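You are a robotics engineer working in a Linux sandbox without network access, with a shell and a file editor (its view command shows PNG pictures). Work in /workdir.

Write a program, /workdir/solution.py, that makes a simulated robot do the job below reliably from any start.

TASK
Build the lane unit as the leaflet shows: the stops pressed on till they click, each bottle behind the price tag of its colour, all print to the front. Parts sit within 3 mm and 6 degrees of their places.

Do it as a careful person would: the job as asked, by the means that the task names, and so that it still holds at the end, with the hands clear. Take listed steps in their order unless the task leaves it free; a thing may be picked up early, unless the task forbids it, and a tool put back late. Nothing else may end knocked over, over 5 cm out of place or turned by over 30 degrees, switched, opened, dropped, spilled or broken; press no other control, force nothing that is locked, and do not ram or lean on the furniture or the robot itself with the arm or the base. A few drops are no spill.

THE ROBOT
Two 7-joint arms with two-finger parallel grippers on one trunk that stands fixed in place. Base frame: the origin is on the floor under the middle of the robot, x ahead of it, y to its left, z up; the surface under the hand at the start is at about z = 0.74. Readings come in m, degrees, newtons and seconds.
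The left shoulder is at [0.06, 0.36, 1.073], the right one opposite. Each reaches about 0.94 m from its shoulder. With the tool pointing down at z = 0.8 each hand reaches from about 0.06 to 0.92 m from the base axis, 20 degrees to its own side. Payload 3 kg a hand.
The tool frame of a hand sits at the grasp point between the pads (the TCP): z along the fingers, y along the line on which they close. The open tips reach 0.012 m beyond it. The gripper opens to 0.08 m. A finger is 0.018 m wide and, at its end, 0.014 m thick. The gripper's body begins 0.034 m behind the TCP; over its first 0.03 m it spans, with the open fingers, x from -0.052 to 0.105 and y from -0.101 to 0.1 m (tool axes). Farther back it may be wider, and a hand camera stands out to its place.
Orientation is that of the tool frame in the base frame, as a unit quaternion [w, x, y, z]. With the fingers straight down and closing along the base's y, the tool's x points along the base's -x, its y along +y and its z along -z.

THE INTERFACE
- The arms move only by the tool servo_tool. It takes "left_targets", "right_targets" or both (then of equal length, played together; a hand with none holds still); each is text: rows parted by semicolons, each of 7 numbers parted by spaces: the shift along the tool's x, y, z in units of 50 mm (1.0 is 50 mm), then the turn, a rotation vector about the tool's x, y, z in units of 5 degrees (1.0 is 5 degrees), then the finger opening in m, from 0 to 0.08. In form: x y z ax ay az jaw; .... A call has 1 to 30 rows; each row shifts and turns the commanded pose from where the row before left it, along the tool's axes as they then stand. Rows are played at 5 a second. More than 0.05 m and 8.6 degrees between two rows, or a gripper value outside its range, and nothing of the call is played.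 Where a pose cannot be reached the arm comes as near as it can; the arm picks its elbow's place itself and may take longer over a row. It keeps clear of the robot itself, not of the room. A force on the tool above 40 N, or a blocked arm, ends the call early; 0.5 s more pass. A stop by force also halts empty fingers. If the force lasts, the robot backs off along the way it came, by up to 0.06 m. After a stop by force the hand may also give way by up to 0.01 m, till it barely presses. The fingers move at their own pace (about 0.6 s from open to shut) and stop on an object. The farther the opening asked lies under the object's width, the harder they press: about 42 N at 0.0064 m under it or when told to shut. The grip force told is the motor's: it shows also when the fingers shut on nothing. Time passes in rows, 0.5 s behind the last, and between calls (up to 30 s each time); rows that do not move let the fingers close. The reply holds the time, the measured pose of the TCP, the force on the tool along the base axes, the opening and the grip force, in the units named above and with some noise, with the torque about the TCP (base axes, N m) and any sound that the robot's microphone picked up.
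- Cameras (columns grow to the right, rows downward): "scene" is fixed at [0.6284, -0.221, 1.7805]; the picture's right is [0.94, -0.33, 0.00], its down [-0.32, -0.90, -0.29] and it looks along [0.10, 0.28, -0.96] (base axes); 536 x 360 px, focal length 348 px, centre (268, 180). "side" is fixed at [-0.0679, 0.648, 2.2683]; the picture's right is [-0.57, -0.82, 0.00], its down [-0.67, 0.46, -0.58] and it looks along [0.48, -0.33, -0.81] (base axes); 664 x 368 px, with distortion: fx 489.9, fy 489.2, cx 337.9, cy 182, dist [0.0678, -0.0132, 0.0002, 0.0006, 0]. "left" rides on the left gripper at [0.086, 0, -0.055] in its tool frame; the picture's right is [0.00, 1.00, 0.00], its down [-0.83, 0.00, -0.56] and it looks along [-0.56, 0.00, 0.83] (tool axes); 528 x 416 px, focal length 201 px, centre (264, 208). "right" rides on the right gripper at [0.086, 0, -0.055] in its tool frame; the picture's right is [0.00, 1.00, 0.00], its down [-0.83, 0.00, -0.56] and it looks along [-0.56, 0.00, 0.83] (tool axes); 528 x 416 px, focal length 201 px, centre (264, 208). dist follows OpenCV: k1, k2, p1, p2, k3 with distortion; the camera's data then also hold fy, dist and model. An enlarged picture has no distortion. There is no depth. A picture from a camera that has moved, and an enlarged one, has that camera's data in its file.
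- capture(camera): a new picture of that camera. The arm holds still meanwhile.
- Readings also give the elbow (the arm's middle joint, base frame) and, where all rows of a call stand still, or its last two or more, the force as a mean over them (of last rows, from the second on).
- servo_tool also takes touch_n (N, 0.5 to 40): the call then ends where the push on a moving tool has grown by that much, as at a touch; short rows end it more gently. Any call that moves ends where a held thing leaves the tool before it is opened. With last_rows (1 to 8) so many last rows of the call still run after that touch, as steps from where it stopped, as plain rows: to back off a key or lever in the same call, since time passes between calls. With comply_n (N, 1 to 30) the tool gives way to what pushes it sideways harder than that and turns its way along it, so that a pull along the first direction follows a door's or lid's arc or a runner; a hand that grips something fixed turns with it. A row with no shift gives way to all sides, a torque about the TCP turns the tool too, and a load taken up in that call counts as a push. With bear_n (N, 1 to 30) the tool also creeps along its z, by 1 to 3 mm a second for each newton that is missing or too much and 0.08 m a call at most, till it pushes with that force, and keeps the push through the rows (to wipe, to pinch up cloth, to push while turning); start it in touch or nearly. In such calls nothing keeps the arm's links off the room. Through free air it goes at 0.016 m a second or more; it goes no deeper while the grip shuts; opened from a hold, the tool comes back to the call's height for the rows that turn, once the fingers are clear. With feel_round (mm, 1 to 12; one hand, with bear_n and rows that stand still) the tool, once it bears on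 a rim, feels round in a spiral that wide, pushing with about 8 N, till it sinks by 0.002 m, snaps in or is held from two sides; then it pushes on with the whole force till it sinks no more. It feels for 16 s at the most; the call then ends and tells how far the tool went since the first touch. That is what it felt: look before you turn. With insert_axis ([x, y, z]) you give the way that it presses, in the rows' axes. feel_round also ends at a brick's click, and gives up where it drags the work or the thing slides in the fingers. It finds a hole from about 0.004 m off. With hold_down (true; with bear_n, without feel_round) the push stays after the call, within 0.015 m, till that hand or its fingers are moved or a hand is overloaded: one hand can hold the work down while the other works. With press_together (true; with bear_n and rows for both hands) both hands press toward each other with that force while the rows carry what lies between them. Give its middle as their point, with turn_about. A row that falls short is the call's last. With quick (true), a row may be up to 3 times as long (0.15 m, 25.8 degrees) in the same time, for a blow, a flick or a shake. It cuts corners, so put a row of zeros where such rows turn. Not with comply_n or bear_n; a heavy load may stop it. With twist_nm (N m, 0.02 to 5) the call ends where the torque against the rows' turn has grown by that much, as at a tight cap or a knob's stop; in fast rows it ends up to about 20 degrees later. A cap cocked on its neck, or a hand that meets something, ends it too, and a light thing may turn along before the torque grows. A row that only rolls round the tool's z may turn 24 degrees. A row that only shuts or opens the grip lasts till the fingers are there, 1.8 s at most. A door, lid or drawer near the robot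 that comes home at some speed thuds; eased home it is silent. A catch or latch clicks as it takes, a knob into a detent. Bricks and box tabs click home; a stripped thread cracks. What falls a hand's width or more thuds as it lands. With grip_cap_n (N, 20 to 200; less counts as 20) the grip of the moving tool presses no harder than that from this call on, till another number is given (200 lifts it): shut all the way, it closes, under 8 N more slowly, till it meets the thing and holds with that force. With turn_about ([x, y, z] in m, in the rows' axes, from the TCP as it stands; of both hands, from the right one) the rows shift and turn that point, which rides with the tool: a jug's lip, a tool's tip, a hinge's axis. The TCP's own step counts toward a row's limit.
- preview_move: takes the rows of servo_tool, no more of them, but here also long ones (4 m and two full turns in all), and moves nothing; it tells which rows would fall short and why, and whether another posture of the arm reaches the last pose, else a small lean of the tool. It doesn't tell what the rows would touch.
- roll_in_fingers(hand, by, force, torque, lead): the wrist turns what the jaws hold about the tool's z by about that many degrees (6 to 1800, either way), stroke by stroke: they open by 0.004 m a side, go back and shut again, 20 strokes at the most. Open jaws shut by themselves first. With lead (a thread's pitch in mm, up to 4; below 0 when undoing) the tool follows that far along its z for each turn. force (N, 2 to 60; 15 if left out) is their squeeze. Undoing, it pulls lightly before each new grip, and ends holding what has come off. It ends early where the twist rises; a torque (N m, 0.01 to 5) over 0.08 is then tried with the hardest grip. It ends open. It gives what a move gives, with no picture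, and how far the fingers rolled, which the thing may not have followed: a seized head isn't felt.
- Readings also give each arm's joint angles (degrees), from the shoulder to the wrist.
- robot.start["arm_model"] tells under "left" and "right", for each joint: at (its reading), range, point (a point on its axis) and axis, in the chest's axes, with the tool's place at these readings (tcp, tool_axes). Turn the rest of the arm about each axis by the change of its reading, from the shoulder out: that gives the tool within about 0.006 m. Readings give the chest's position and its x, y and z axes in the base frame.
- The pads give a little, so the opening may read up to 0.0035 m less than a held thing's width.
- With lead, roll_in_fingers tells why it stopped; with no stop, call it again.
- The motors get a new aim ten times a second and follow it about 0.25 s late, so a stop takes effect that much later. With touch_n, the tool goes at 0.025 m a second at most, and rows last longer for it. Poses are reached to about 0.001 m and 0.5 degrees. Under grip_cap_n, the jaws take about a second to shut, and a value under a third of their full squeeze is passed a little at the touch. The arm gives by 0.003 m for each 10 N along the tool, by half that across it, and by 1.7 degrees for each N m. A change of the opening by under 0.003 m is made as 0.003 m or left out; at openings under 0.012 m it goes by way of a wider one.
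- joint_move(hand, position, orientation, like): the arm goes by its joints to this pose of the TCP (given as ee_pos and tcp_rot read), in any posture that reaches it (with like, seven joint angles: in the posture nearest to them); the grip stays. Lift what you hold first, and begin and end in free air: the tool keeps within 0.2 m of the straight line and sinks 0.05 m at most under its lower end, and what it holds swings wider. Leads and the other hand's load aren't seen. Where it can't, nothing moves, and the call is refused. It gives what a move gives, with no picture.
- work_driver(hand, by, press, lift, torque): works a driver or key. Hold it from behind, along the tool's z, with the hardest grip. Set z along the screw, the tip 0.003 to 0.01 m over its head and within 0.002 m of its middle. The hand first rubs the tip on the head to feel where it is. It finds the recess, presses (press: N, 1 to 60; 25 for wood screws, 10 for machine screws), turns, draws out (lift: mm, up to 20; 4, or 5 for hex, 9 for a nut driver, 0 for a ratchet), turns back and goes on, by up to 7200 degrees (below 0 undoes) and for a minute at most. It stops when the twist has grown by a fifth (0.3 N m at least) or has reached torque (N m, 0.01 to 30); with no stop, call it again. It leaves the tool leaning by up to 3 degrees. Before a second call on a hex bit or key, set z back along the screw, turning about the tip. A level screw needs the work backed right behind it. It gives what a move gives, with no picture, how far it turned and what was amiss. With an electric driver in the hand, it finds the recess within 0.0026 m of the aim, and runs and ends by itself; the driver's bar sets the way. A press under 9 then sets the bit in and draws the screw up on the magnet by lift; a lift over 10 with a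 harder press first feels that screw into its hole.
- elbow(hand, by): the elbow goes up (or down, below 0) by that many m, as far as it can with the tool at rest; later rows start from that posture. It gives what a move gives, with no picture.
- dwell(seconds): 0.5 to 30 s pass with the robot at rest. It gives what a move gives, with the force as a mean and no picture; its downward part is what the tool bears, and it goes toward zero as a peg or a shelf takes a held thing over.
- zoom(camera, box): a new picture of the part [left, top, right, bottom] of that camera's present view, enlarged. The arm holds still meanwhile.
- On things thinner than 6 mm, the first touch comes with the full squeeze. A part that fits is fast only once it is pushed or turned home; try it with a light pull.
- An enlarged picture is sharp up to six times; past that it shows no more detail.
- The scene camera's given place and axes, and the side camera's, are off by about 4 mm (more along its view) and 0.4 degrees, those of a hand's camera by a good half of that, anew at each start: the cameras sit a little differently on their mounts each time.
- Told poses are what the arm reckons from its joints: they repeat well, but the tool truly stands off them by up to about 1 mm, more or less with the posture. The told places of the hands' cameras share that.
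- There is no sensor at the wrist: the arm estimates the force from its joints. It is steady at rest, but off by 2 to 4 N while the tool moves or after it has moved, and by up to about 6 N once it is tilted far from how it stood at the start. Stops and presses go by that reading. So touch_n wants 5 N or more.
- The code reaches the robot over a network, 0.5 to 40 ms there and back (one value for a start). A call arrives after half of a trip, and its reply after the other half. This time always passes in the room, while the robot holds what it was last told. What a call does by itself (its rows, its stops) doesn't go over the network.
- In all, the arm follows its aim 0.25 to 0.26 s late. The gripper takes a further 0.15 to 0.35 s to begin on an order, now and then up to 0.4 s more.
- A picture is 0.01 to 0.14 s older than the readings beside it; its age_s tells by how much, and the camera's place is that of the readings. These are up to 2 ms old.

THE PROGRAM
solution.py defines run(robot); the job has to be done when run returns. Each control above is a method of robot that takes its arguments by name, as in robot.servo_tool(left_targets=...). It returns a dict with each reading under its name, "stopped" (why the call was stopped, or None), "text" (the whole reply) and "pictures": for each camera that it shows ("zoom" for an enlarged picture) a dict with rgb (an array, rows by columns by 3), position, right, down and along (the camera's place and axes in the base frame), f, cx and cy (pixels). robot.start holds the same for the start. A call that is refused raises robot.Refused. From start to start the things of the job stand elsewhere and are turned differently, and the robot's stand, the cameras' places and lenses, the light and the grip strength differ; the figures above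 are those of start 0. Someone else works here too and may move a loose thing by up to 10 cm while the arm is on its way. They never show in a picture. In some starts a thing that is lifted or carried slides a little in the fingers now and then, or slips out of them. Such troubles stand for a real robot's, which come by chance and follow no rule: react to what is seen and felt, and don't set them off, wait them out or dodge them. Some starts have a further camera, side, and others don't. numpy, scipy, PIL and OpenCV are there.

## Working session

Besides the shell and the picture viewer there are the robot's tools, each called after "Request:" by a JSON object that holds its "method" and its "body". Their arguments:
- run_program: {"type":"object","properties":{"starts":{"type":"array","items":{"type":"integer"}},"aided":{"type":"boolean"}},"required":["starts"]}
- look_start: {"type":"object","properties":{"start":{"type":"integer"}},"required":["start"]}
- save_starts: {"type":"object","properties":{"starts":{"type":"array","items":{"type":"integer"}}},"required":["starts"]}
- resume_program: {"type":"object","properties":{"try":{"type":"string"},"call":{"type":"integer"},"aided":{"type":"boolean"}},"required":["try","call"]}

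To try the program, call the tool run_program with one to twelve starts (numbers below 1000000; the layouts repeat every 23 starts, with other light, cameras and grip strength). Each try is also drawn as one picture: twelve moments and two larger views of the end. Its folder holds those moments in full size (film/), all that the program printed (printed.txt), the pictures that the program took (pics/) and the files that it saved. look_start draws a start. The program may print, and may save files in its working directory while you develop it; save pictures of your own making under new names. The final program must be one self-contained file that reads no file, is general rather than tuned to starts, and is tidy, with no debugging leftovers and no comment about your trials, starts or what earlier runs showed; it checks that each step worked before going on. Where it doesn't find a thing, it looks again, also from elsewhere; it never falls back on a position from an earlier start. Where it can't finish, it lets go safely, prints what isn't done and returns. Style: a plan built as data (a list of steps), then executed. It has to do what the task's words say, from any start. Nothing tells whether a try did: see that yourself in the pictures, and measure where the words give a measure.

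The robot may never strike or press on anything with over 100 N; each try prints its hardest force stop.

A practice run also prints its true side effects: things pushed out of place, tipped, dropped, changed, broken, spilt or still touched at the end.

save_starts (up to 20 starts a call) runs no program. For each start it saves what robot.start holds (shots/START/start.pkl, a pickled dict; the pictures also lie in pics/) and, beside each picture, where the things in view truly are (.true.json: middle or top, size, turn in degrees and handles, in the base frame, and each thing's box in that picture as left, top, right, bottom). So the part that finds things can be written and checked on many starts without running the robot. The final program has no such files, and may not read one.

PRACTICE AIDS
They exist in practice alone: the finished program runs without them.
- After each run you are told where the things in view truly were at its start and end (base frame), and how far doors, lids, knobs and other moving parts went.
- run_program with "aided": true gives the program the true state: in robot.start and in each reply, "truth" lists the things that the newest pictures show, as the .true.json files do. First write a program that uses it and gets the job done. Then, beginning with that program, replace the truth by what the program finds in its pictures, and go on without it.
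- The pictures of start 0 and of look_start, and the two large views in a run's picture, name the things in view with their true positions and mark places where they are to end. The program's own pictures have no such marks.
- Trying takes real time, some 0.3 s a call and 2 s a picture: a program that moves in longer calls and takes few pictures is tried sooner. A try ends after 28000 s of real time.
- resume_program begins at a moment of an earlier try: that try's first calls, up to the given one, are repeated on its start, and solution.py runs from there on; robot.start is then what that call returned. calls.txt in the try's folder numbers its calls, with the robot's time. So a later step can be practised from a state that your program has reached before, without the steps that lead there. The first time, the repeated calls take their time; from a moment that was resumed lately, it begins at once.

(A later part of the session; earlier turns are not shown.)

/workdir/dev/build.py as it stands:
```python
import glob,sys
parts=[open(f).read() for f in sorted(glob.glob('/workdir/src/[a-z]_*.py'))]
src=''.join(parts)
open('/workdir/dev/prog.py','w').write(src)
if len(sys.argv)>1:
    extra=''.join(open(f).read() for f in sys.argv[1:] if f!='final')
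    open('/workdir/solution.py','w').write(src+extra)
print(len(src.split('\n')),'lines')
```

Request:
{"method": "resume_program", "body": {"try": "048_start237", "call": 654}}

```text
start 237: the program ran to its end; ended at 949 s after 0 calls; force stops 2, the hardest at 53 N; side effects: lu back is still touched; picture: runs/050_start237/film.png
truly, at the start (base frame, m): lane divider middle [0.665, 0.387, 0.77], turned -90.0 degrees; lane divider middle [0.665, 0.342, 0.77], turned -90.0 degrees; lane divider middle [0.665, 0.297, 0.77], turned -90.0 degrees; lane divider middle [0.665, 0.252, 0.77], turned -90.0 degrees; front fence middle [0.802, 0.33, 0.764], turned -90.0 degrees; back board middle [0.868, 0.33, 0.821], turned -90.0 degrees; price tag middle [0.745, -0.31, 0.763], turned -90.0 degrees; small shampoo bottle middle [0.859, -0.247, 0.791], turned -114.0 degrees; price tag middle [0.745, -0.16, 0.763], turned -90.0 degrees; small conditioner bottle middle [0.909, -0.341, 0.791], turned -132.0 degrees; price tag middle [0.745, -0.235, 0.763], turned -90.0 degrees; small conditioner bottle middle [0.903, -0.114, 0.791], turned -51.0 degrees; lane stop middle [0.623, -0.168, 0.77], turned -103.0 degrees; lane stop middle [0.656, -0.238, 0.77], turned -122.0 degrees; lane stop middle [0.63, -0.317, 0.755], turned 35.0 degrees; lane unit base middle [0.765, 0.05, 0.755], turned -90.0 degrees
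truly, at the end (base frame, m): lane divider middle [0.778, 0.078, 0.778], turned -90.0 degrees; lane divider middle [0.778, 0.134, 0.778], turned -90.0 degrees; lane divider middle [0.778, -0.034, 0.778], turned -90.0 degrees; lane divider middle [0.778, 0.022, 0.778], turned -90.0 degrees; front fence middle [0.724, 0.05, 0.772], turned -90.0 degrees; back board middle [0.641, 0.078, 0.95], turned -96.0 degrees; price tag middle [0.698, 0.106, 0.771], turned -90.0 degrees; small shampoo bottle middle [0.745, 0.106, 0.805], turned -90.0 degrees; price tag middle [0.698, 0.05, 0.771], turned -90.0 degrees; small conditioner bottle middle [0.744, 0.051, 0.805], turned -90.0 degrees; price tag middle [0.698, -0.006, 0.771], turned -90.0 degrees; small conditioner bottle middle [0.744, -0.006, 0.805], turned -91.0 degrees; lane stop middle [0.773, 0.106, 0.784], turned -90.0 degrees; lane stop middle [0.773, 0.05, 0.784], turned -91.0 degrees; lane stop middle [0.773, -0.006, 0.784], turned -91.0 degrees; lane unit base middle [0.765, 0.05, 0.755], turned -90.0 degrees
None {'time': 949.0, 'left_ee_pos': [0.648, 0.1563, 0.8924], 'left_ft_force': [2.5, -3.7, -4.4], 'left_opening': 0.004, 'right_ee_pos': [0.6335, 0.001, 1.0054], 'right_ft_force': [-0.2, 0.8, -2.2], 'right_opening': 0.004}
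```

Request:
{"method": "resume_program", "body": {"try": "048_start237", "call": 426}}

```text
start 237: the program ran to its end; ended at 587 s after 0 calls; force stops 0; side effects: lu fence is still touched; picture: runs/051_start237/film.png
truly, at the start (base frame, m): lane divider middle [0.665, 0.387, 0.77], turned -90.0 degrees; lane divider middle [0.665, 0.342, 0.77], turned -90.0 degrees; lane divider middle [0.665, 0.297, 0.77], turned -90.0 degrees; lane divider middle [0.665, 0.252, 0.77], turned -90.0 degrees; front fence middle [0.802, 0.33, 0.764], turned -90.0 degrees; back board middle [0.868, 0.33, 0.821], turned -90.0 degrees; price tag middle [0.745, -0.31, 0.763], turned -90.0 degrees; small shampoo bottle middle [0.859, -0.247, 0.791], turned -114.0 degrees; price tag middle [0.745, -0.16, 0.763], turned -90.0 degrees; small conditioner bottle middle [0.909, -0.341, 0.791], turned -132.0 degrees; price tag middle [0.745, -0.235, 0.763], turned -90.0 degrees; small conditioner bottle middle [0.903, -0.114, 0.791], turned -51.0 degrees; lane stop middle [0.623, -0.168, 0.77], turned -103.0 degrees; lane stop middle [0.656, -0.238, 0.77], turned -122.0 degrees; lane stop middle [0.63, -0.317, 0.755], turned 35.0 degrees; lane unit base middle [0.765, 0.05, 0.755], turned -90.0 degrees
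truly, at the end (base frame, m): lane divider middle [0.778, 0.078, 0.778], turned -90.0 degrees; lane divider middle [0.778, 0.134, 0.778], turned -90.0 degrees; lane divider middle [0.778, -0.034, 0.778], turned -90.0 degrees; lane divider middle [0.778, 0.022, 0.778], turned -90.0 degrees; front fence middle [0.802, 0.33, 0.764], turned -90.0 degrees; back board middle [0.868, 0.33, 0.821], turned -90.0 degrees; price tag middle [0.698, 0.106, 0.771], turned -90.0 degrees; small shampoo bottle middle [0.859, -0.247, 0.791], turned -114.0 degrees; price tag middle [0.698, 0.05, 0.771], turned -90.0 degrees; small conditioner bottle middle [0.909, -0.341, 0.791], turned -132.0 degrees; price tag middle [0.698, -0.006, 0.771], turned -90.0 degrees; small conditioner bottle middle [0.903, -0.114, 0.791], turned -51.0 degrees; lane stop middle [0.773, 0.106, 0.784], turned -90.0 degrees; lane stop middle [0.773, 0.05, 0.784], turned -91.0 degrees; lane stop middle [0.773, -0.006, 0.784], turned -91.0 degrees; lane unit base middle [0.765, 0.05, 0.755], turned -90.0 degrees
None {'time': 587.4, 'left_ee_pos': [0.8016, 0.4081, 0.7769], 'left_ft_force': [0.8, -3.3, -1.3], 'left_opening': 0.004, 'right_ee_pos': [0.6013, -0.4502, 1.03], 'right_ft_force': [1.3, -0.1, 0.5], 'right_opening': 0.0154}
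```

```bash
cd /workdir && sed -n 160,460p src/g_cell.py
```

```text
    def goal(self, kind, seat):
        return Stand(self.scene.base.pose @ seat, (20, 12) if kind is BOARD else (8, 5))

    def watch(self, move, tool):
        target = self.scene.base.pose[:3, 3] * 0.4 + move.end.pose[:3, 3] * 0.6 + 25 * Z
        return self.planner.post(move.arm.other, target, tool, move.grasp.width + 8)

    def reach_for(self, thing, move):
        """Brings a hand over a part and looks; gives the move made to fit, or None if the part is not as expected."""
        scene, arm, tool, before = self.scene, move.arm, move.start.tool(move.grasp.pose), thing.pose
        post = self.watch(move, move.end.pose @ move.grasp.pose) if move.final else arm.other.aside
        self.go(arm.other, post if arm.side * (tool - post)[1, 3] > 280 else arm.other.aside)
        arm.jaw = move.start.rooms[move.grasp][1]
        above = shift(45 * approach(tool)) @ tool
        above = self.planner.aloft(arm, above, max(above[2, 3], TABLE + 130))
        back = shift(-70 * tool[:3, 2] * [1, 1, 0]) @ above
        if tool[2, 2] < -0.8 or arm.strain(back) == np.inf or gap(hand_shape(arm.jaw), back, scene.obstacles()) < 15:
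            back = above
        self.go_to_work(arm, back)
        near = [part for part in scene.known(thing) if part.loose and distance(part.pose, before) < 200] + [thing]
        near, pictures = [part for part in near if part not in self.seen], [arm.look()]
        self.seen.update(near)
        for part in near:
            (scene.check if part is thing else scene.glance)(part, pictures)
        if any(part.pose is None for part in near):
            return None
        if distance(thing.pose, before) > 10 or angle(thing.pose, before) > 15:
            return None
        self.go(arm, above)
        ends = [None if move.passed else move.end]
        fitted = next(self.planner.moves(thing, ends, self.planner.source(thing)["starts"], [arm], [move.grasp]), None)
        return fitted and replace(move, start=fitted.start)

    @staticmethod
    def close_on(arm, thing, grasp, tool, side):
        """Comes to a grasp from this side and shuts the fingers; backs off if they do not hold the part."""
        before, opening, arm.clicked = shift(45 * side) @ tool, arm.jaw, False
        arm.follow([before], 15)
        arm.settle(before, 1.5)
        met = arm.feel(tool @ shift(0, 0, 3 * grasp.shallow), 7)
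        if not met or grasp.shallow and distance(arm.pose, tool) < 4:
            if not grasp.shallow:
                arm.settle(tool, 0.7, tries=3)
            arm.set_jaw(0)
            if max(grasp.width - 4, 2) < arm.opening < grasp.width + 2.5:
                arm.load, arm.grip, arm.width = thing, inv(grasp.pose), grasp.width
                return
            arm.set_jaw(opening)
        arm.follow([before], 15)
        raise Blocked("the fingers do not get hold of the part")

    def take(self, thing, move, seat):
        """Grasps a part and lifts it; a stop that has fallen onto its post is pressed on there."""
        arm, tool = move.arm, move.start.tool(move.grasp.pose)
        arm.jaw = opening = move.start.rooms[move.grasp][1]
        self.close_on(arm, thing, move.grasp, tool, approach(tool))
        if thing.kind is STOP and move.final and distance(thing.pose, move.end.pose) < 4:
            if self.press_on(arm, Entry(arm, self.scene.base, seat)):
                thing.seat = seat
                return self.let_go(move)
        thing.sunk = 0.0
        lifted = raised(arm.pose, 20 + max(thing.kind.rack, 0 if thing.resting else thing.kind.rim, -arm.height))
        if arm.feel(lifted, 18) and arm.feel(lifted, 12):
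            arm.release(opening)
            thing.lose()
            raise Blocked("the part is stuck")

    def balance(self, arm, board, opening):
        """The board stands free only if it is let go quite upright, so the fingers right it till it stays."""
        seat, place = board.seat, arm.pose
        for _ in range(8):
            arm.release(arm.width + 3)
            arm.rest(2)
            arm.set_jaw(opening)
            arm.rest()
            pictures, freedoms = self.look_at_base(arm, board)
            if not freedoms or self.scene.sits(board, pictures) or board.pose is None:
                return
            fault, back = inv(self.scene.base.pose @ seat) @ board.pose, self.scene.base.pose[:3, 0]
            board.seat = seat
            if np.abs(fault[:3, 3]).max() > 3 or angle(fault, np.eye(4)) > 5:
                return
            place = shift(-0.7 * np.sign(fault[0, 2]) * back) @ place
            arm.settle(place, 0.2, lambda: abs((arm.pose - place)[:3, 3] @ back), gain=1.0)
            arm.set_jaw(0)
        arm.set_jaw(opening)

    def let_go(self, move):
        arm, opening = move.arm, move.end.rooms[move.grasp][1]
        if arm.load.kind is BOARD and move.final:
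            self.balance(arm, arm.load, opening)
        else:
            arm.release(opening)
        clear = shift(25 * approach(arm.pose)) @ arm.pose
        arm.follow([clear, self.planner.aloft(arm, clear, arm.pose[2, 3] + 70)], 15)

    def set_down(self, thing, move):
        arm, tool = move.arm, move.end.pose @ move.grasp.pose
        self.go(arm, raised(tool, 30))
        arm.feel(raised(tool, -5), 7)
        self.let_go(move)
        thing.pose = laid_flat(thing.shape, thing.pose)

    def drag(self, thing, move):
        """Bears on a part with the finger tips and draws it along; it has to be looked for afterwards."""
        arm, tool = move.arm, move.start.tool(move.grasp.pose)
        arm.jaw, others = 0, self.scene.obstacles(thing)
        arm.follow([raised(tool, 15)], 15)
        if arm.feel(raised(tool, -20), 6):
            legs = round(distance(move.start.pose, move.end.pose) / 15)
            leg = shift((move.end.pose - move.start.pose)[:3, 3] / legs)
            for _ in range(legs):
                rows = np.vstack([np.zeros((2, 6)), arm.rows([arm.pose, leg @ arm.pose], 5)])
                if (gap(hand_shape(0), leg @ arm.pose, others) < 1.5
                        or arm.play(rows, bear_n=6, insert_axis=list(-arm.pose[2, :3]))):
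                    break
        thing.pose = shift(0.7 * (arm.pose - tool)[:3, 3] * [1, 1, 0]) @ thing.pose
        thing.lose()
        arm.follow([self.planner.aloft(arm, arm.pose, arm.pose[2, 3] + 70)], 15)

    def hand_over(self, thing, move):
        giver, taker, grasp = move.arm, move.arm.other, move.passed
        self.go(giver, move.end.pose @ move.grasp.pose)
        taker.jaw = grasp.width + 14
        self.go_to_work(taker, thing.pose @ grasp.pose @ shift(0, 0, -90))
        giver.rest()
        self.scene.in_hand(thing, [arm.look(around(thing.middle, thing.shape.extent + 20)) for arm in (giver, taker)])
        giver.grip, tool = inv(giver.pose) @ thing.pose, thing.pose @ grasp.pose
        if angle(tool, taker.pose) < 30 and hands_part(thing.kind, Grasp(inv(giver.grip), giver.width), grasp, 3):
            self.close_on(taker, thing, grasp, tool, -tool[:3, 2])
            giver.release(giver.width + 14)
            giver.follow([giver.pose @ shift(0, 0, -90)], 15)
            self.go(giver, giver.aside)

    def look_at_base(self, arm, thing):
        """A picture from each hand of a part at the base, and the freedoms of the base and the cameras in them."""
        under = np.vstack([thing.corners * [1, 1, 0] + [dx, dy, TABLE] for dx, dy in product((-55, 55), repeat=2)])
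        pictures = [arm.look(np.vstack([thing.corners, under])),
                    arm.other.look(np.vstack([thing.corners, self.scene.base.corners]))]
        if arm.load:
            thing.pose = arm.pose @ arm.grip
        return pictures, self.scene.register(pictures)

    def measure(self, arm):
        """Finds how the held part and the base stand to each other; tells whether the base is still there."""
        arm.rest()
        pictures, freedoms = self.look_at_base(arm, arm.load)
        if freedoms:
            self.scene.in_hand(arm.load, pictures, freedoms)
            arm.grip = inv(arm.pose) @ arm.load.pose
        return bool(freedoms)

    def build_in(self, thing, move, seat):
        """Lines a held part up with its place and lowers it home; lifts it clear if the grasp no longer suits."""
        arm, rim, entry = move.arm, thing.kind.rim, Entry(move.arm, self.scene.base, seat)
        post = self.watch(move, entry.tool(0))
        for attempt in range(5):
            if thing.kind is BOARD:
                entry.tip(6, 4)
            if not attempt:
                self.go_to_work(arm, entry.tool(rim + 35))
                self.go(arm.other, post)
                if arm.feel(entry.tool(rim + 10), 8):
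                    arm.follow([raised(arm.pose, 8)])
            if not self.measure(arm):
                arm.follow([self.planner.aloft(arm, arm.pose, arm.pose[2, 3] + 90)], 15)
                return self.find_base()
            if distance(inv(arm.grip), move.grasp.pose) > 5 or angle(inv(arm.grip), move.grasp.pose) > 5:
                return arm.follow([self.planner.aloft(arm, arm.pose, arm.pose[2, 3] + max(20, 75 - rim))], 15)
            near = entry.stray() < 2.5
            arm.follow([entry.tool(max(entry.height(), rim + 6))], 15)
            if arm.feel(entry.tool(rim + 3), 8) or not near:
                continue
            arm.settle(entry.tool(rim + 3), 0.3, entry.stray, 8)
            if self.lower(arm, entry):
                thing.seat = seat
                return self.let_go(move)
            arm.feel(raised(arm.pose, rim + 10 - entry.offsets()[:, 2].min()), 18)
        raise Blocked("the part does not go into its place")

    def lower(self, arm, entry):
        """Lowers a part that is lined up, and presses a stop on; tells whether it went home."""
        kind = arm.load.kind
        arm.feel(entry.tool(-5), 6)
        smooth = entry.height() < 2.5
        if 5 < entry.height() < kind.rim:        # it only brushed the rim; feeling round in there would drag the base
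            arm.feel(entry.tool(-5), 6)
        if entry.height() > 5:
            arm.play(np.zeros((5, 6)), bear_n=8, feel_round=3, insert_axis=list(-arm.pose[2, :3]))
            arm.follow([entry.tool(entry.height())], 15)
            arm.feel(entry.tool(-5), 6)
        if kind is BOARD:
            return entry.height() < 5 and self.level(arm, entry)
        if kind is STOP:
            return self.press_on(arm, entry)
        return smooth or entry.height() < 6 and self.measure(arm) and entry.height() < 2.5

    @staticmethod
    def press_on(arm, entry):
        """Presses a stop on till it clicks; one that stays silent is fast only if it bears a light pull."""
        for force in (26, 33):
            if entry.height() < 7 and not arm.clicked:
                arm.press(force)
        pressed = arm.pose
        if arm.clicked or entry.height() > 4 or not arm.feel(raised(pressed, 8), 8):
            return arm.clicked
        arm.follow([pressed], 15)
        return True

    def level(self, arm, entry):
        """Draws the board's first corner to the end of the slot and lets the other one down after it."""
        for degrees, inset, height in ((2.6, -1, 10), (0, -1, 9), (0, 0, -5)):
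            entry.tip(degrees, inset)
            if arm.feel(entry.tool(height), 7) and height > 0:
                return False
        if entry.height() > 5 or not self.measure(arm) or entry.height() > 2.5:
            return False
        arm.settle(entry.tool(entry.height()), 0.8, tries=3)
        return True

    def confirm(self, arm, thing):
        """Looks whether a part that was just let go sits in its place."""
        pictures, freedoms = self.look_at_base(arm, thing)
        if freedoms and not self.scene.sits(thing, pictures):
            raise Trouble("the part does not sit in its place")

    def install(self, thing, seat):
        """Brings a part to its place on the base, by as many grasps as that takes."""
        for _ in range(10):
            for other in self.scene.parts:
                if other is not thing and other.pose is None and other.was is not None:
                    with suppress(Trouble):
                        self.find_again(other, self.scene.base.pose @ seat)
            if thing.pose is None:
                self.find_again(thing, self.scene.base.pose @ seat)
            goal, held = self.goal(thing.kind, seat), any(arm.load is thing for arm in self.arms)
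            move = self.planner.route(thing, goal)
            if thing.kind is not STOP and not held and in_place(thing, goal.pose, UPRIGHT if move else SLOT_LEAN):
                thing.seat = seat
                return
            if move is None:
                if not held:
                    self.make_room(thing)
                    thing.lose()
                raise Trouble("no grasp suits the part")
            try:
                self.carry_out(thing, move, seat)
            except Blocked:
                self.planner.spurned.append((thing, move.arm, move.grasp))
                raise
            if thing.seat is not None:
                return self.confirm(move.arm, thing)
        raise Trouble("the part cannot be brought to its place")

    def make_room(self, thing):
        """Sets aside a loose neighbour that may keep the fingers from a part."""
        for other in self.scene.known(thing):
            if other.loose and clearance(other.shape, other.pose, bodies([thing]), 40) < 40:
                move = self.planner.anywhere(other, self.planner.source(other))
                if move:
                    return self.carry_out(other, move, None)

    def carry_out(self, thing, move, seat):
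        if move.start:
            move = self.reach_for(thing, move)
            if move is None:
                return
            self.seen.clear()
            if not move.grasp.width:
                return self.drag(thing, move)
            self.take(thing, move, seat)
        if thing.seat is not None:
            return
        if move.final:
            self.build_in(thing, move, seat)
        elif move.passed:
            self.hand_over(thing, move)
        else:
            self.set_down(thing, move)

    def inspect(self, lean):
        """Looks the unit over from both sides; parts that are out of place become loose again."""
        scene = self.scene
        pictures = self.close_views(scene.base.middle + 65 * Z, 190, (-45, 45))
        if pictures and scene.register(pictures):
            for part in scene.parts:
                if part.seat is not None:
                    scene.sits(part, pictures, lean)

    def back_off(self, keep=None):
        """Lifts the hands clear after a trouble and puts a held part on the table, unless it is to be kept."""
        for arm in self.arms:
            if arm.pose[2, 3] < TABLE + 110:
                arm.feel(self.planner.aloft(arm, arm.pose, arm.pose[2, 3] + 60 - min(arm.height, 0)), 15)
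            move = arm.load not in (None, keep) and self.planner.anywhere(arm.load, self.planner.source(arm.load))
            if move:
                self.set_down(arm.load, move)

    def withdraw(self):
        for arm in self.arms:
            self.go(arm, arm.aside)
```

Request:
{"method": "resume_program", "body": {"try": "048_start237", "call": 603}}

```text
start 237: the program ran to its end; ended at 846 s after 0 calls; force stops 1, the hardest at 50 N; side effects: lu back is still touched; picture: runs/052_start237/film.png
truly, at the start (base frame, m): lane divider middle [0.665, 0.387, 0.77], turned -90.0 degrees; lane divider middle [0.665, 0.342, 0.77], turned -90.0 degrees; lane divider middle [0.665, 0.297, 0.77], turned -90.0 degrees; lane divider middle [0.665, 0.252, 0.77], turned -90.0 degrees; front fence middle [0.802, 0.33, 0.764], turned -90.0 degrees; back board middle [0.868, 0.33, 0.821], turned -90.0 degrees; price tag middle [0.745, -0.31, 0.763], turned -90.0 degrees; small shampoo bottle middle [0.859, -0.247, 0.791], turned -114.0 degrees; price tag middle [0.745, -0.16, 0.763], turned -90.0 degrees; small conditioner bottle middle [0.909, -0.341, 0.791], turned -132.0 degrees; price tag middle [0.745, -0.235, 0.763], turned -90.0 degrees; small conditioner bottle middle [0.903, -0.114, 0.791], turned -51.0 degrees; lane stop middle [0.623, -0.168, 0.77], turned -103.0 degrees; lane stop middle [0.656, -0.238, 0.77], turned -122.0 degrees; lane stop middle [0.63, -0.317, 0.755], turned 35.0 degrees; lane unit base middle [0.765, 0.05, 0.755], turned -90.0 degrees
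truly, at the end (base frame, m): lane divider middle [0.778, 0.078, 0.778], turned -90.0 degrees; lane divider middle [0.778, 0.134, 0.778], turned -90.0 degrees; lane divider middle [0.778, -0.034, 0.778], turned -90.0 degrees; lane divider middle [0.778, 0.022, 0.778], turned -90.0 degrees; front fence middle [0.722, 0.05, 0.772], turned -90.0 degrees; back board middle [0.832, 0.052, 0.89], turned -91.0 degrees; price tag middle [0.698, 0.106, 0.771], turned -90.0 degrees; small shampoo bottle middle [0.745, 0.106, 0.805], turned -90.0 degrees; price tag middle [0.698, 0.05, 0.771], turned -90.0 degrees; small conditioner bottle middle [0.641, 0.079, 0.753], turned 153.0 degrees; price tag middle [0.698, -0.006, 0.771], turned -90.0 degrees; small conditioner bottle middle [0.744, -0.006, 0.805], turned -91.0 degrees; lane stop middle [0.773, 0.106, 0.784], turned -90.0 degrees; lane stop middle [0.773, 0.05, 0.784], turned -91.0 degrees; lane stop middle [0.773, -0.006, 0.784], turned -91.0 degrees; lane unit base middle [0.765, 0.05, 0.755], turned -90.0 degrees
None {'time': 846.0, 'left_ee_pos': [0.829, 0.1045, 0.9584], 'left_ft_force': [-1.7, -1.3, -1.7], 'left_opening': 0.0035, 'right_ee_pos': [0.6732, -0.3315, 1.0704], 'right_ft_force': [0.7, 0.1, -0.4], 'right_opening': 0.034}
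```

Request:
{"method": "resume_program", "body": {"try": "048_start237", "call": 598}}

```text
start 237: the program ran to its end; ended at 836 s after 0 calls; force stops 0; side effects: lu back is still touched; picture: runs/053_start237/film.png
truly, at the start (base frame, m): lane divider middle [0.665, 0.387, 0.77], turned -90.0 degrees; lane divider middle [0.665, 0.342, 0.77], turned -90.0 degrees; lane divider middle [0.665, 0.297, 0.77], turned -90.0 degrees; lane divider middle [0.665, 0.252, 0.77], turned -90.0 degrees; front fence middle [0.802, 0.33, 0.764], turned -90.0 degrees; back board middle [0.868, 0.33, 0.821], turned -90.0 degrees; price tag middle [0.745, -0.31, 0.763], turned -90.0 degrees; small shampoo bottle middle [0.859, -0.247, 0.791], turned -114.0 degrees; price tag middle [0.745, -0.16, 0.763], turned -90.0 degrees; small conditioner bottle middle [0.909, -0.341, 0.791], turned -132.0 degrees; price tag middle [0.745, -0.235, 0.763], turned -90.0 degrees; small conditioner bottle middle [0.903, -0.114, 0.791], turned -51.0 degrees; lane stop middle [0.623, -0.168, 0.77], turned -103.0 degrees; lane stop middle [0.656, -0.238, 0.77], turned -122.0 degrees; lane stop middle [0.63, -0.317, 0.755], turned 35.0 degrees; lane unit base middle [0.765, 0.05, 0.755], turned -90.0 degrees
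truly, at the end (base frame, m): lane divider middle [0.778, 0.078, 0.778], turned -90.0 degrees; lane divider middle [0.778, 0.134, 0.778], turned -90.0 degrees; lane divider middle [0.778, -0.034, 0.778], turned -90.0 degrees; lane divider middle [0.778, 0.022, 0.778], turned -90.0 degrees; front fence middle [0.724, 0.05, 0.772], turned -90.0 degrees; back board middle [0.867, 0.33, 0.821], turned -90.0 degrees; price tag middle [0.698, 0.106, 0.771], turned -90.0 degrees; small shampoo bottle middle [0.745, 0.106, 0.805], turned -90.0 degrees; price tag middle [0.698, 0.05, 0.771], turned -90.0 degrees; small conditioner bottle middle [0.744, 0.047, 0.805], turned -90.0 degrees; price tag middle [0.698, -0.006, 0.771], turned -90.0 degrees; small conditioner bottle middle [0.744, -0.006, 0.805], turned -91.0 degrees; lane stop middle [0.773, 0.106, 0.784], turned -90.0 degrees; lane stop middle [0.773, 0.05, 0.784], turned -91.0 degrees; lane stop middle [0.773, -0.006, 0.784], turned -91.0 degrees; lane unit base middle [0.765, 0.05, 0.755], turned -90.0 degrees
None {'time': 836.2, 'left_ee_pos': [0.8662, 0.3705, 0.8822], 'left_ft_force': [-1.5, -3.3, -0.2], 'left_opening': 0.0043, 'right_ee_pos': [0.697, -0.1065, 1.0026], 'right_ft_force': [1.5, 0.7, -2.1], 'right_opening': 0.0338}
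```

Request:
{"method": "resume_program", "body": {"try": "048_start237", "call": 643}}

```text
start 237: the program ran to its end; ended at 919 s after 0 calls; force stops 1, the hardest at 40 N; side effects: none; picture: runs/054_start237/film.png
truly, at the start (base frame, m): lane divider middle [0.665, 0.387, 0.77], turned -90.0 degrees; lane divider middle [0.665, 0.342, 0.77], turned -90.0 degrees; lane divider middle [0.665, 0.297, 0.77], turned -90.0 degrees; lane divider middle [0.665, 0.252, 0.77], turned -90.0 degrees; front fence middle [0.802, 0.33, 0.764], turned -90.0 degrees; back board middle [0.868, 0.33, 0.821], turned -90.0 degrees; price tag middle [0.745, -0.31, 0.763], turned -90.0 degrees; small shampoo bottle middle [0.859, -0.247, 0.791], turned -114.0 degrees; price tag middle [0.745, -0.16, 0.763], turned -90.0 degrees; small conditioner bottle middle [0.909, -0.341, 0.791], turned -132.0 degrees; price tag middle [0.745, -0.235, 0.763], turned -90.0 degrees; small conditioner bottle middle [0.903, -0.114, 0.791], turned -51.0 degrees; lane stop middle [0.623, -0.168, 0.77], turned -103.0 degrees; lane stop middle [0.656, -0.238, 0.77], turned -122.0 degrees; lane stop middle [0.63, -0.317, 0.755], turned 35.0 degrees; lane unit base middle [0.765, 0.05, 0.755], turned -90.0 degrees
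truly, at the end (base frame, m): lane divider middle [0.777, 0.08, 0.778], turned -90.0 degrees; lane divider middle [0.778, 0.134, 0.778], turned -90.0 degrees; lane divider middle [0.778, -0.034, 0.778], turned -90.0 degrees; lane divider middle [0.777, 0.02, 0.778], turned -90.0 degrees; front fence middle [0.722, 0.05, 0.772], turned -90.0 degrees; back board middle [0.92, 0.075, 0.759], turned -16.0 degrees; price tag middle [0.698, 0.106, 0.771], turned -90.0 degrees; small shampoo bottle middle [0.745, 0.106, 0.805], turned -90.0 degrees; price tag middle [0.698, 0.05, 0.771], turned -90.0 degrees; small conditioner bottle middle [0.641, 0.079, 0.753], turned 153.0 degrees; price tag middle [0.698, -0.006, 0.771], turned -90.0 degrees; small conditioner bottle middle [0.744, -0.006, 0.805], turned -93.0 degrees; lane stop middle [0.773, 0.106, 0.784], turned -90.0 degrees; lane stop middle [0.773, 0.05, 0.784], turned -91.0 degrees; lane stop middle [0.773, -0.006, 0.784], turned -91.0 degrees; lane unit base middle [0.765, 0.05, 0.755], turned -90.0 degrees
None {'time': 918.8, 'left_ee_pos': [0.8346, 0.0511, 0.9892], 'left_ft_force': [0.7, -2.3, -3.1], 'left_opening': 0.0, 'right_ee_pos': [0.3752, -0.3969, 1.1403], 'right_ft_force': [1.1, 0.8, -0.8], 'right_opening': 0.034}
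```

```bash
cd /workdir && python3 dev/build.py final && cmp solution.py dev/final_v3.py && echo restored; grep -n -E "open\(|pickle|truth|imwrite|imread" solution.py; cat src/h_steps.py
```

```text
2172 lines
restored


# ---------------------------------------------------------------- the job

@dataclass(eq=False)
class Step:
    stage: int               # the leaflet's picture; steps of one stage may come in any order
    name: str
    kind: Kind
    colour: str
    seat: np.ndarray         # the part's pose on the base
    price: float = 0.0       # a higher one lets other steps of the stage go first


def make_plan():
    lanes = list(zip(LANES, LANES.values(), ("green", "yellow", "orange")))
    return [*(Step(2, f"{lane} stop", STOP, "black", shift(8.6, y, FLOOR)) for lane, y, _ in lanes),
            *(Step(3, f"{slot} divider", DIVIDER, "white", shift(13.2, y, FLOOR)) for slot, y in SLOTS.items()),
            *(Step(4, f"{colour} tag", TAG, colour, shift(-67, y, FLOOR), 10 * (y == 0)) for _, y, colour in lanes),
            Step(5, "front fence", FENCE, "pale blue", shift(-41, 0, FLOOR)),
            *(Step(6, f"{colour} bottle", BOTTLE, colour, shift(-21, y, FLOOR), 10 * (y == 0))
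              for _, y, colour in lanes),
            Step(7, "back board", BOARD, "teal", shift(67.5, 0, FLOOR))]


def undone(cell, plan):
    return [step for step in plan if not any(part.seat is step.seat for part in cell.scene.parts)]


def next_up(cell, steps, failures):
    """Of the steps of the earliest stage, the one to do now, with the part for it. Strayed parts go first."""
    options = []
    for step, part in product(steps, [arm.load for arm in cell.arms if arm.load] or cell.scene.parts):
        if step.stage == steps[0].stage and (part.kind, part.colour) == (step.kind, step.colour) and part.seat is None:
            goal = cell.goal(step.kind, step.seat)
            move = part.pose is not None and cell.planner.direct(part, goal)
            price = (move.price if move else 200) + step.price
            if part.was is not None:
                price += min(distance(part.was, goal.pose), 120) - 1000
            options.append((price + 100 * failures[step] + 400 * failures[part], step, part))
    return min(options, key=lambda option: option[0])[1:]


def execute(cell, plan):
    """Works through the plan till a last look finds every part in its place, or a step keeps failing."""
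    failures = Counter()
    for lean in (UPRIGHT, UPRIGHT, SLOT_LEAN):
        while steps := undone(cell, plan):
            if cell.scene.base.pose is None:
                cell.find_base()
            step, part = next_up(cell, steps, failures)
            try:
                cell.install(part, step.seat)
            except Trouble as trouble:
                print(f"{step.name}: {trouble}")
                failures.update([step, part])
                if failures[step] > 7:
                    return
                with suppress(Trouble):
                    cell.back_off(keep=part if failures[step] % 2 or part.kind is BOARD else None)
                if any(arm.load not in (None, part) for arm in cell.arms):
                    return
            else:
                if failures[step] and undone(cell, plan):
                    cell.inspect(UPRIGHT)
        cell.inspect(lean)
        if not undone(cell, plan):
            return


def run(robot):
    cell, plan = Cell(robot), make_plan()
    for action in (lambda: (cell.survey(), execute(cell, plan)), cell.back_off, cell.withdraw):
        try:
            action()
        except (Trouble, robot.Refused) as trouble:
            print(trouble)
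    left = [step.name for step in undone(cell, plan)]
    print(f"Not done: {', '.join(left)}." if left else "The lane unit is built.")
```

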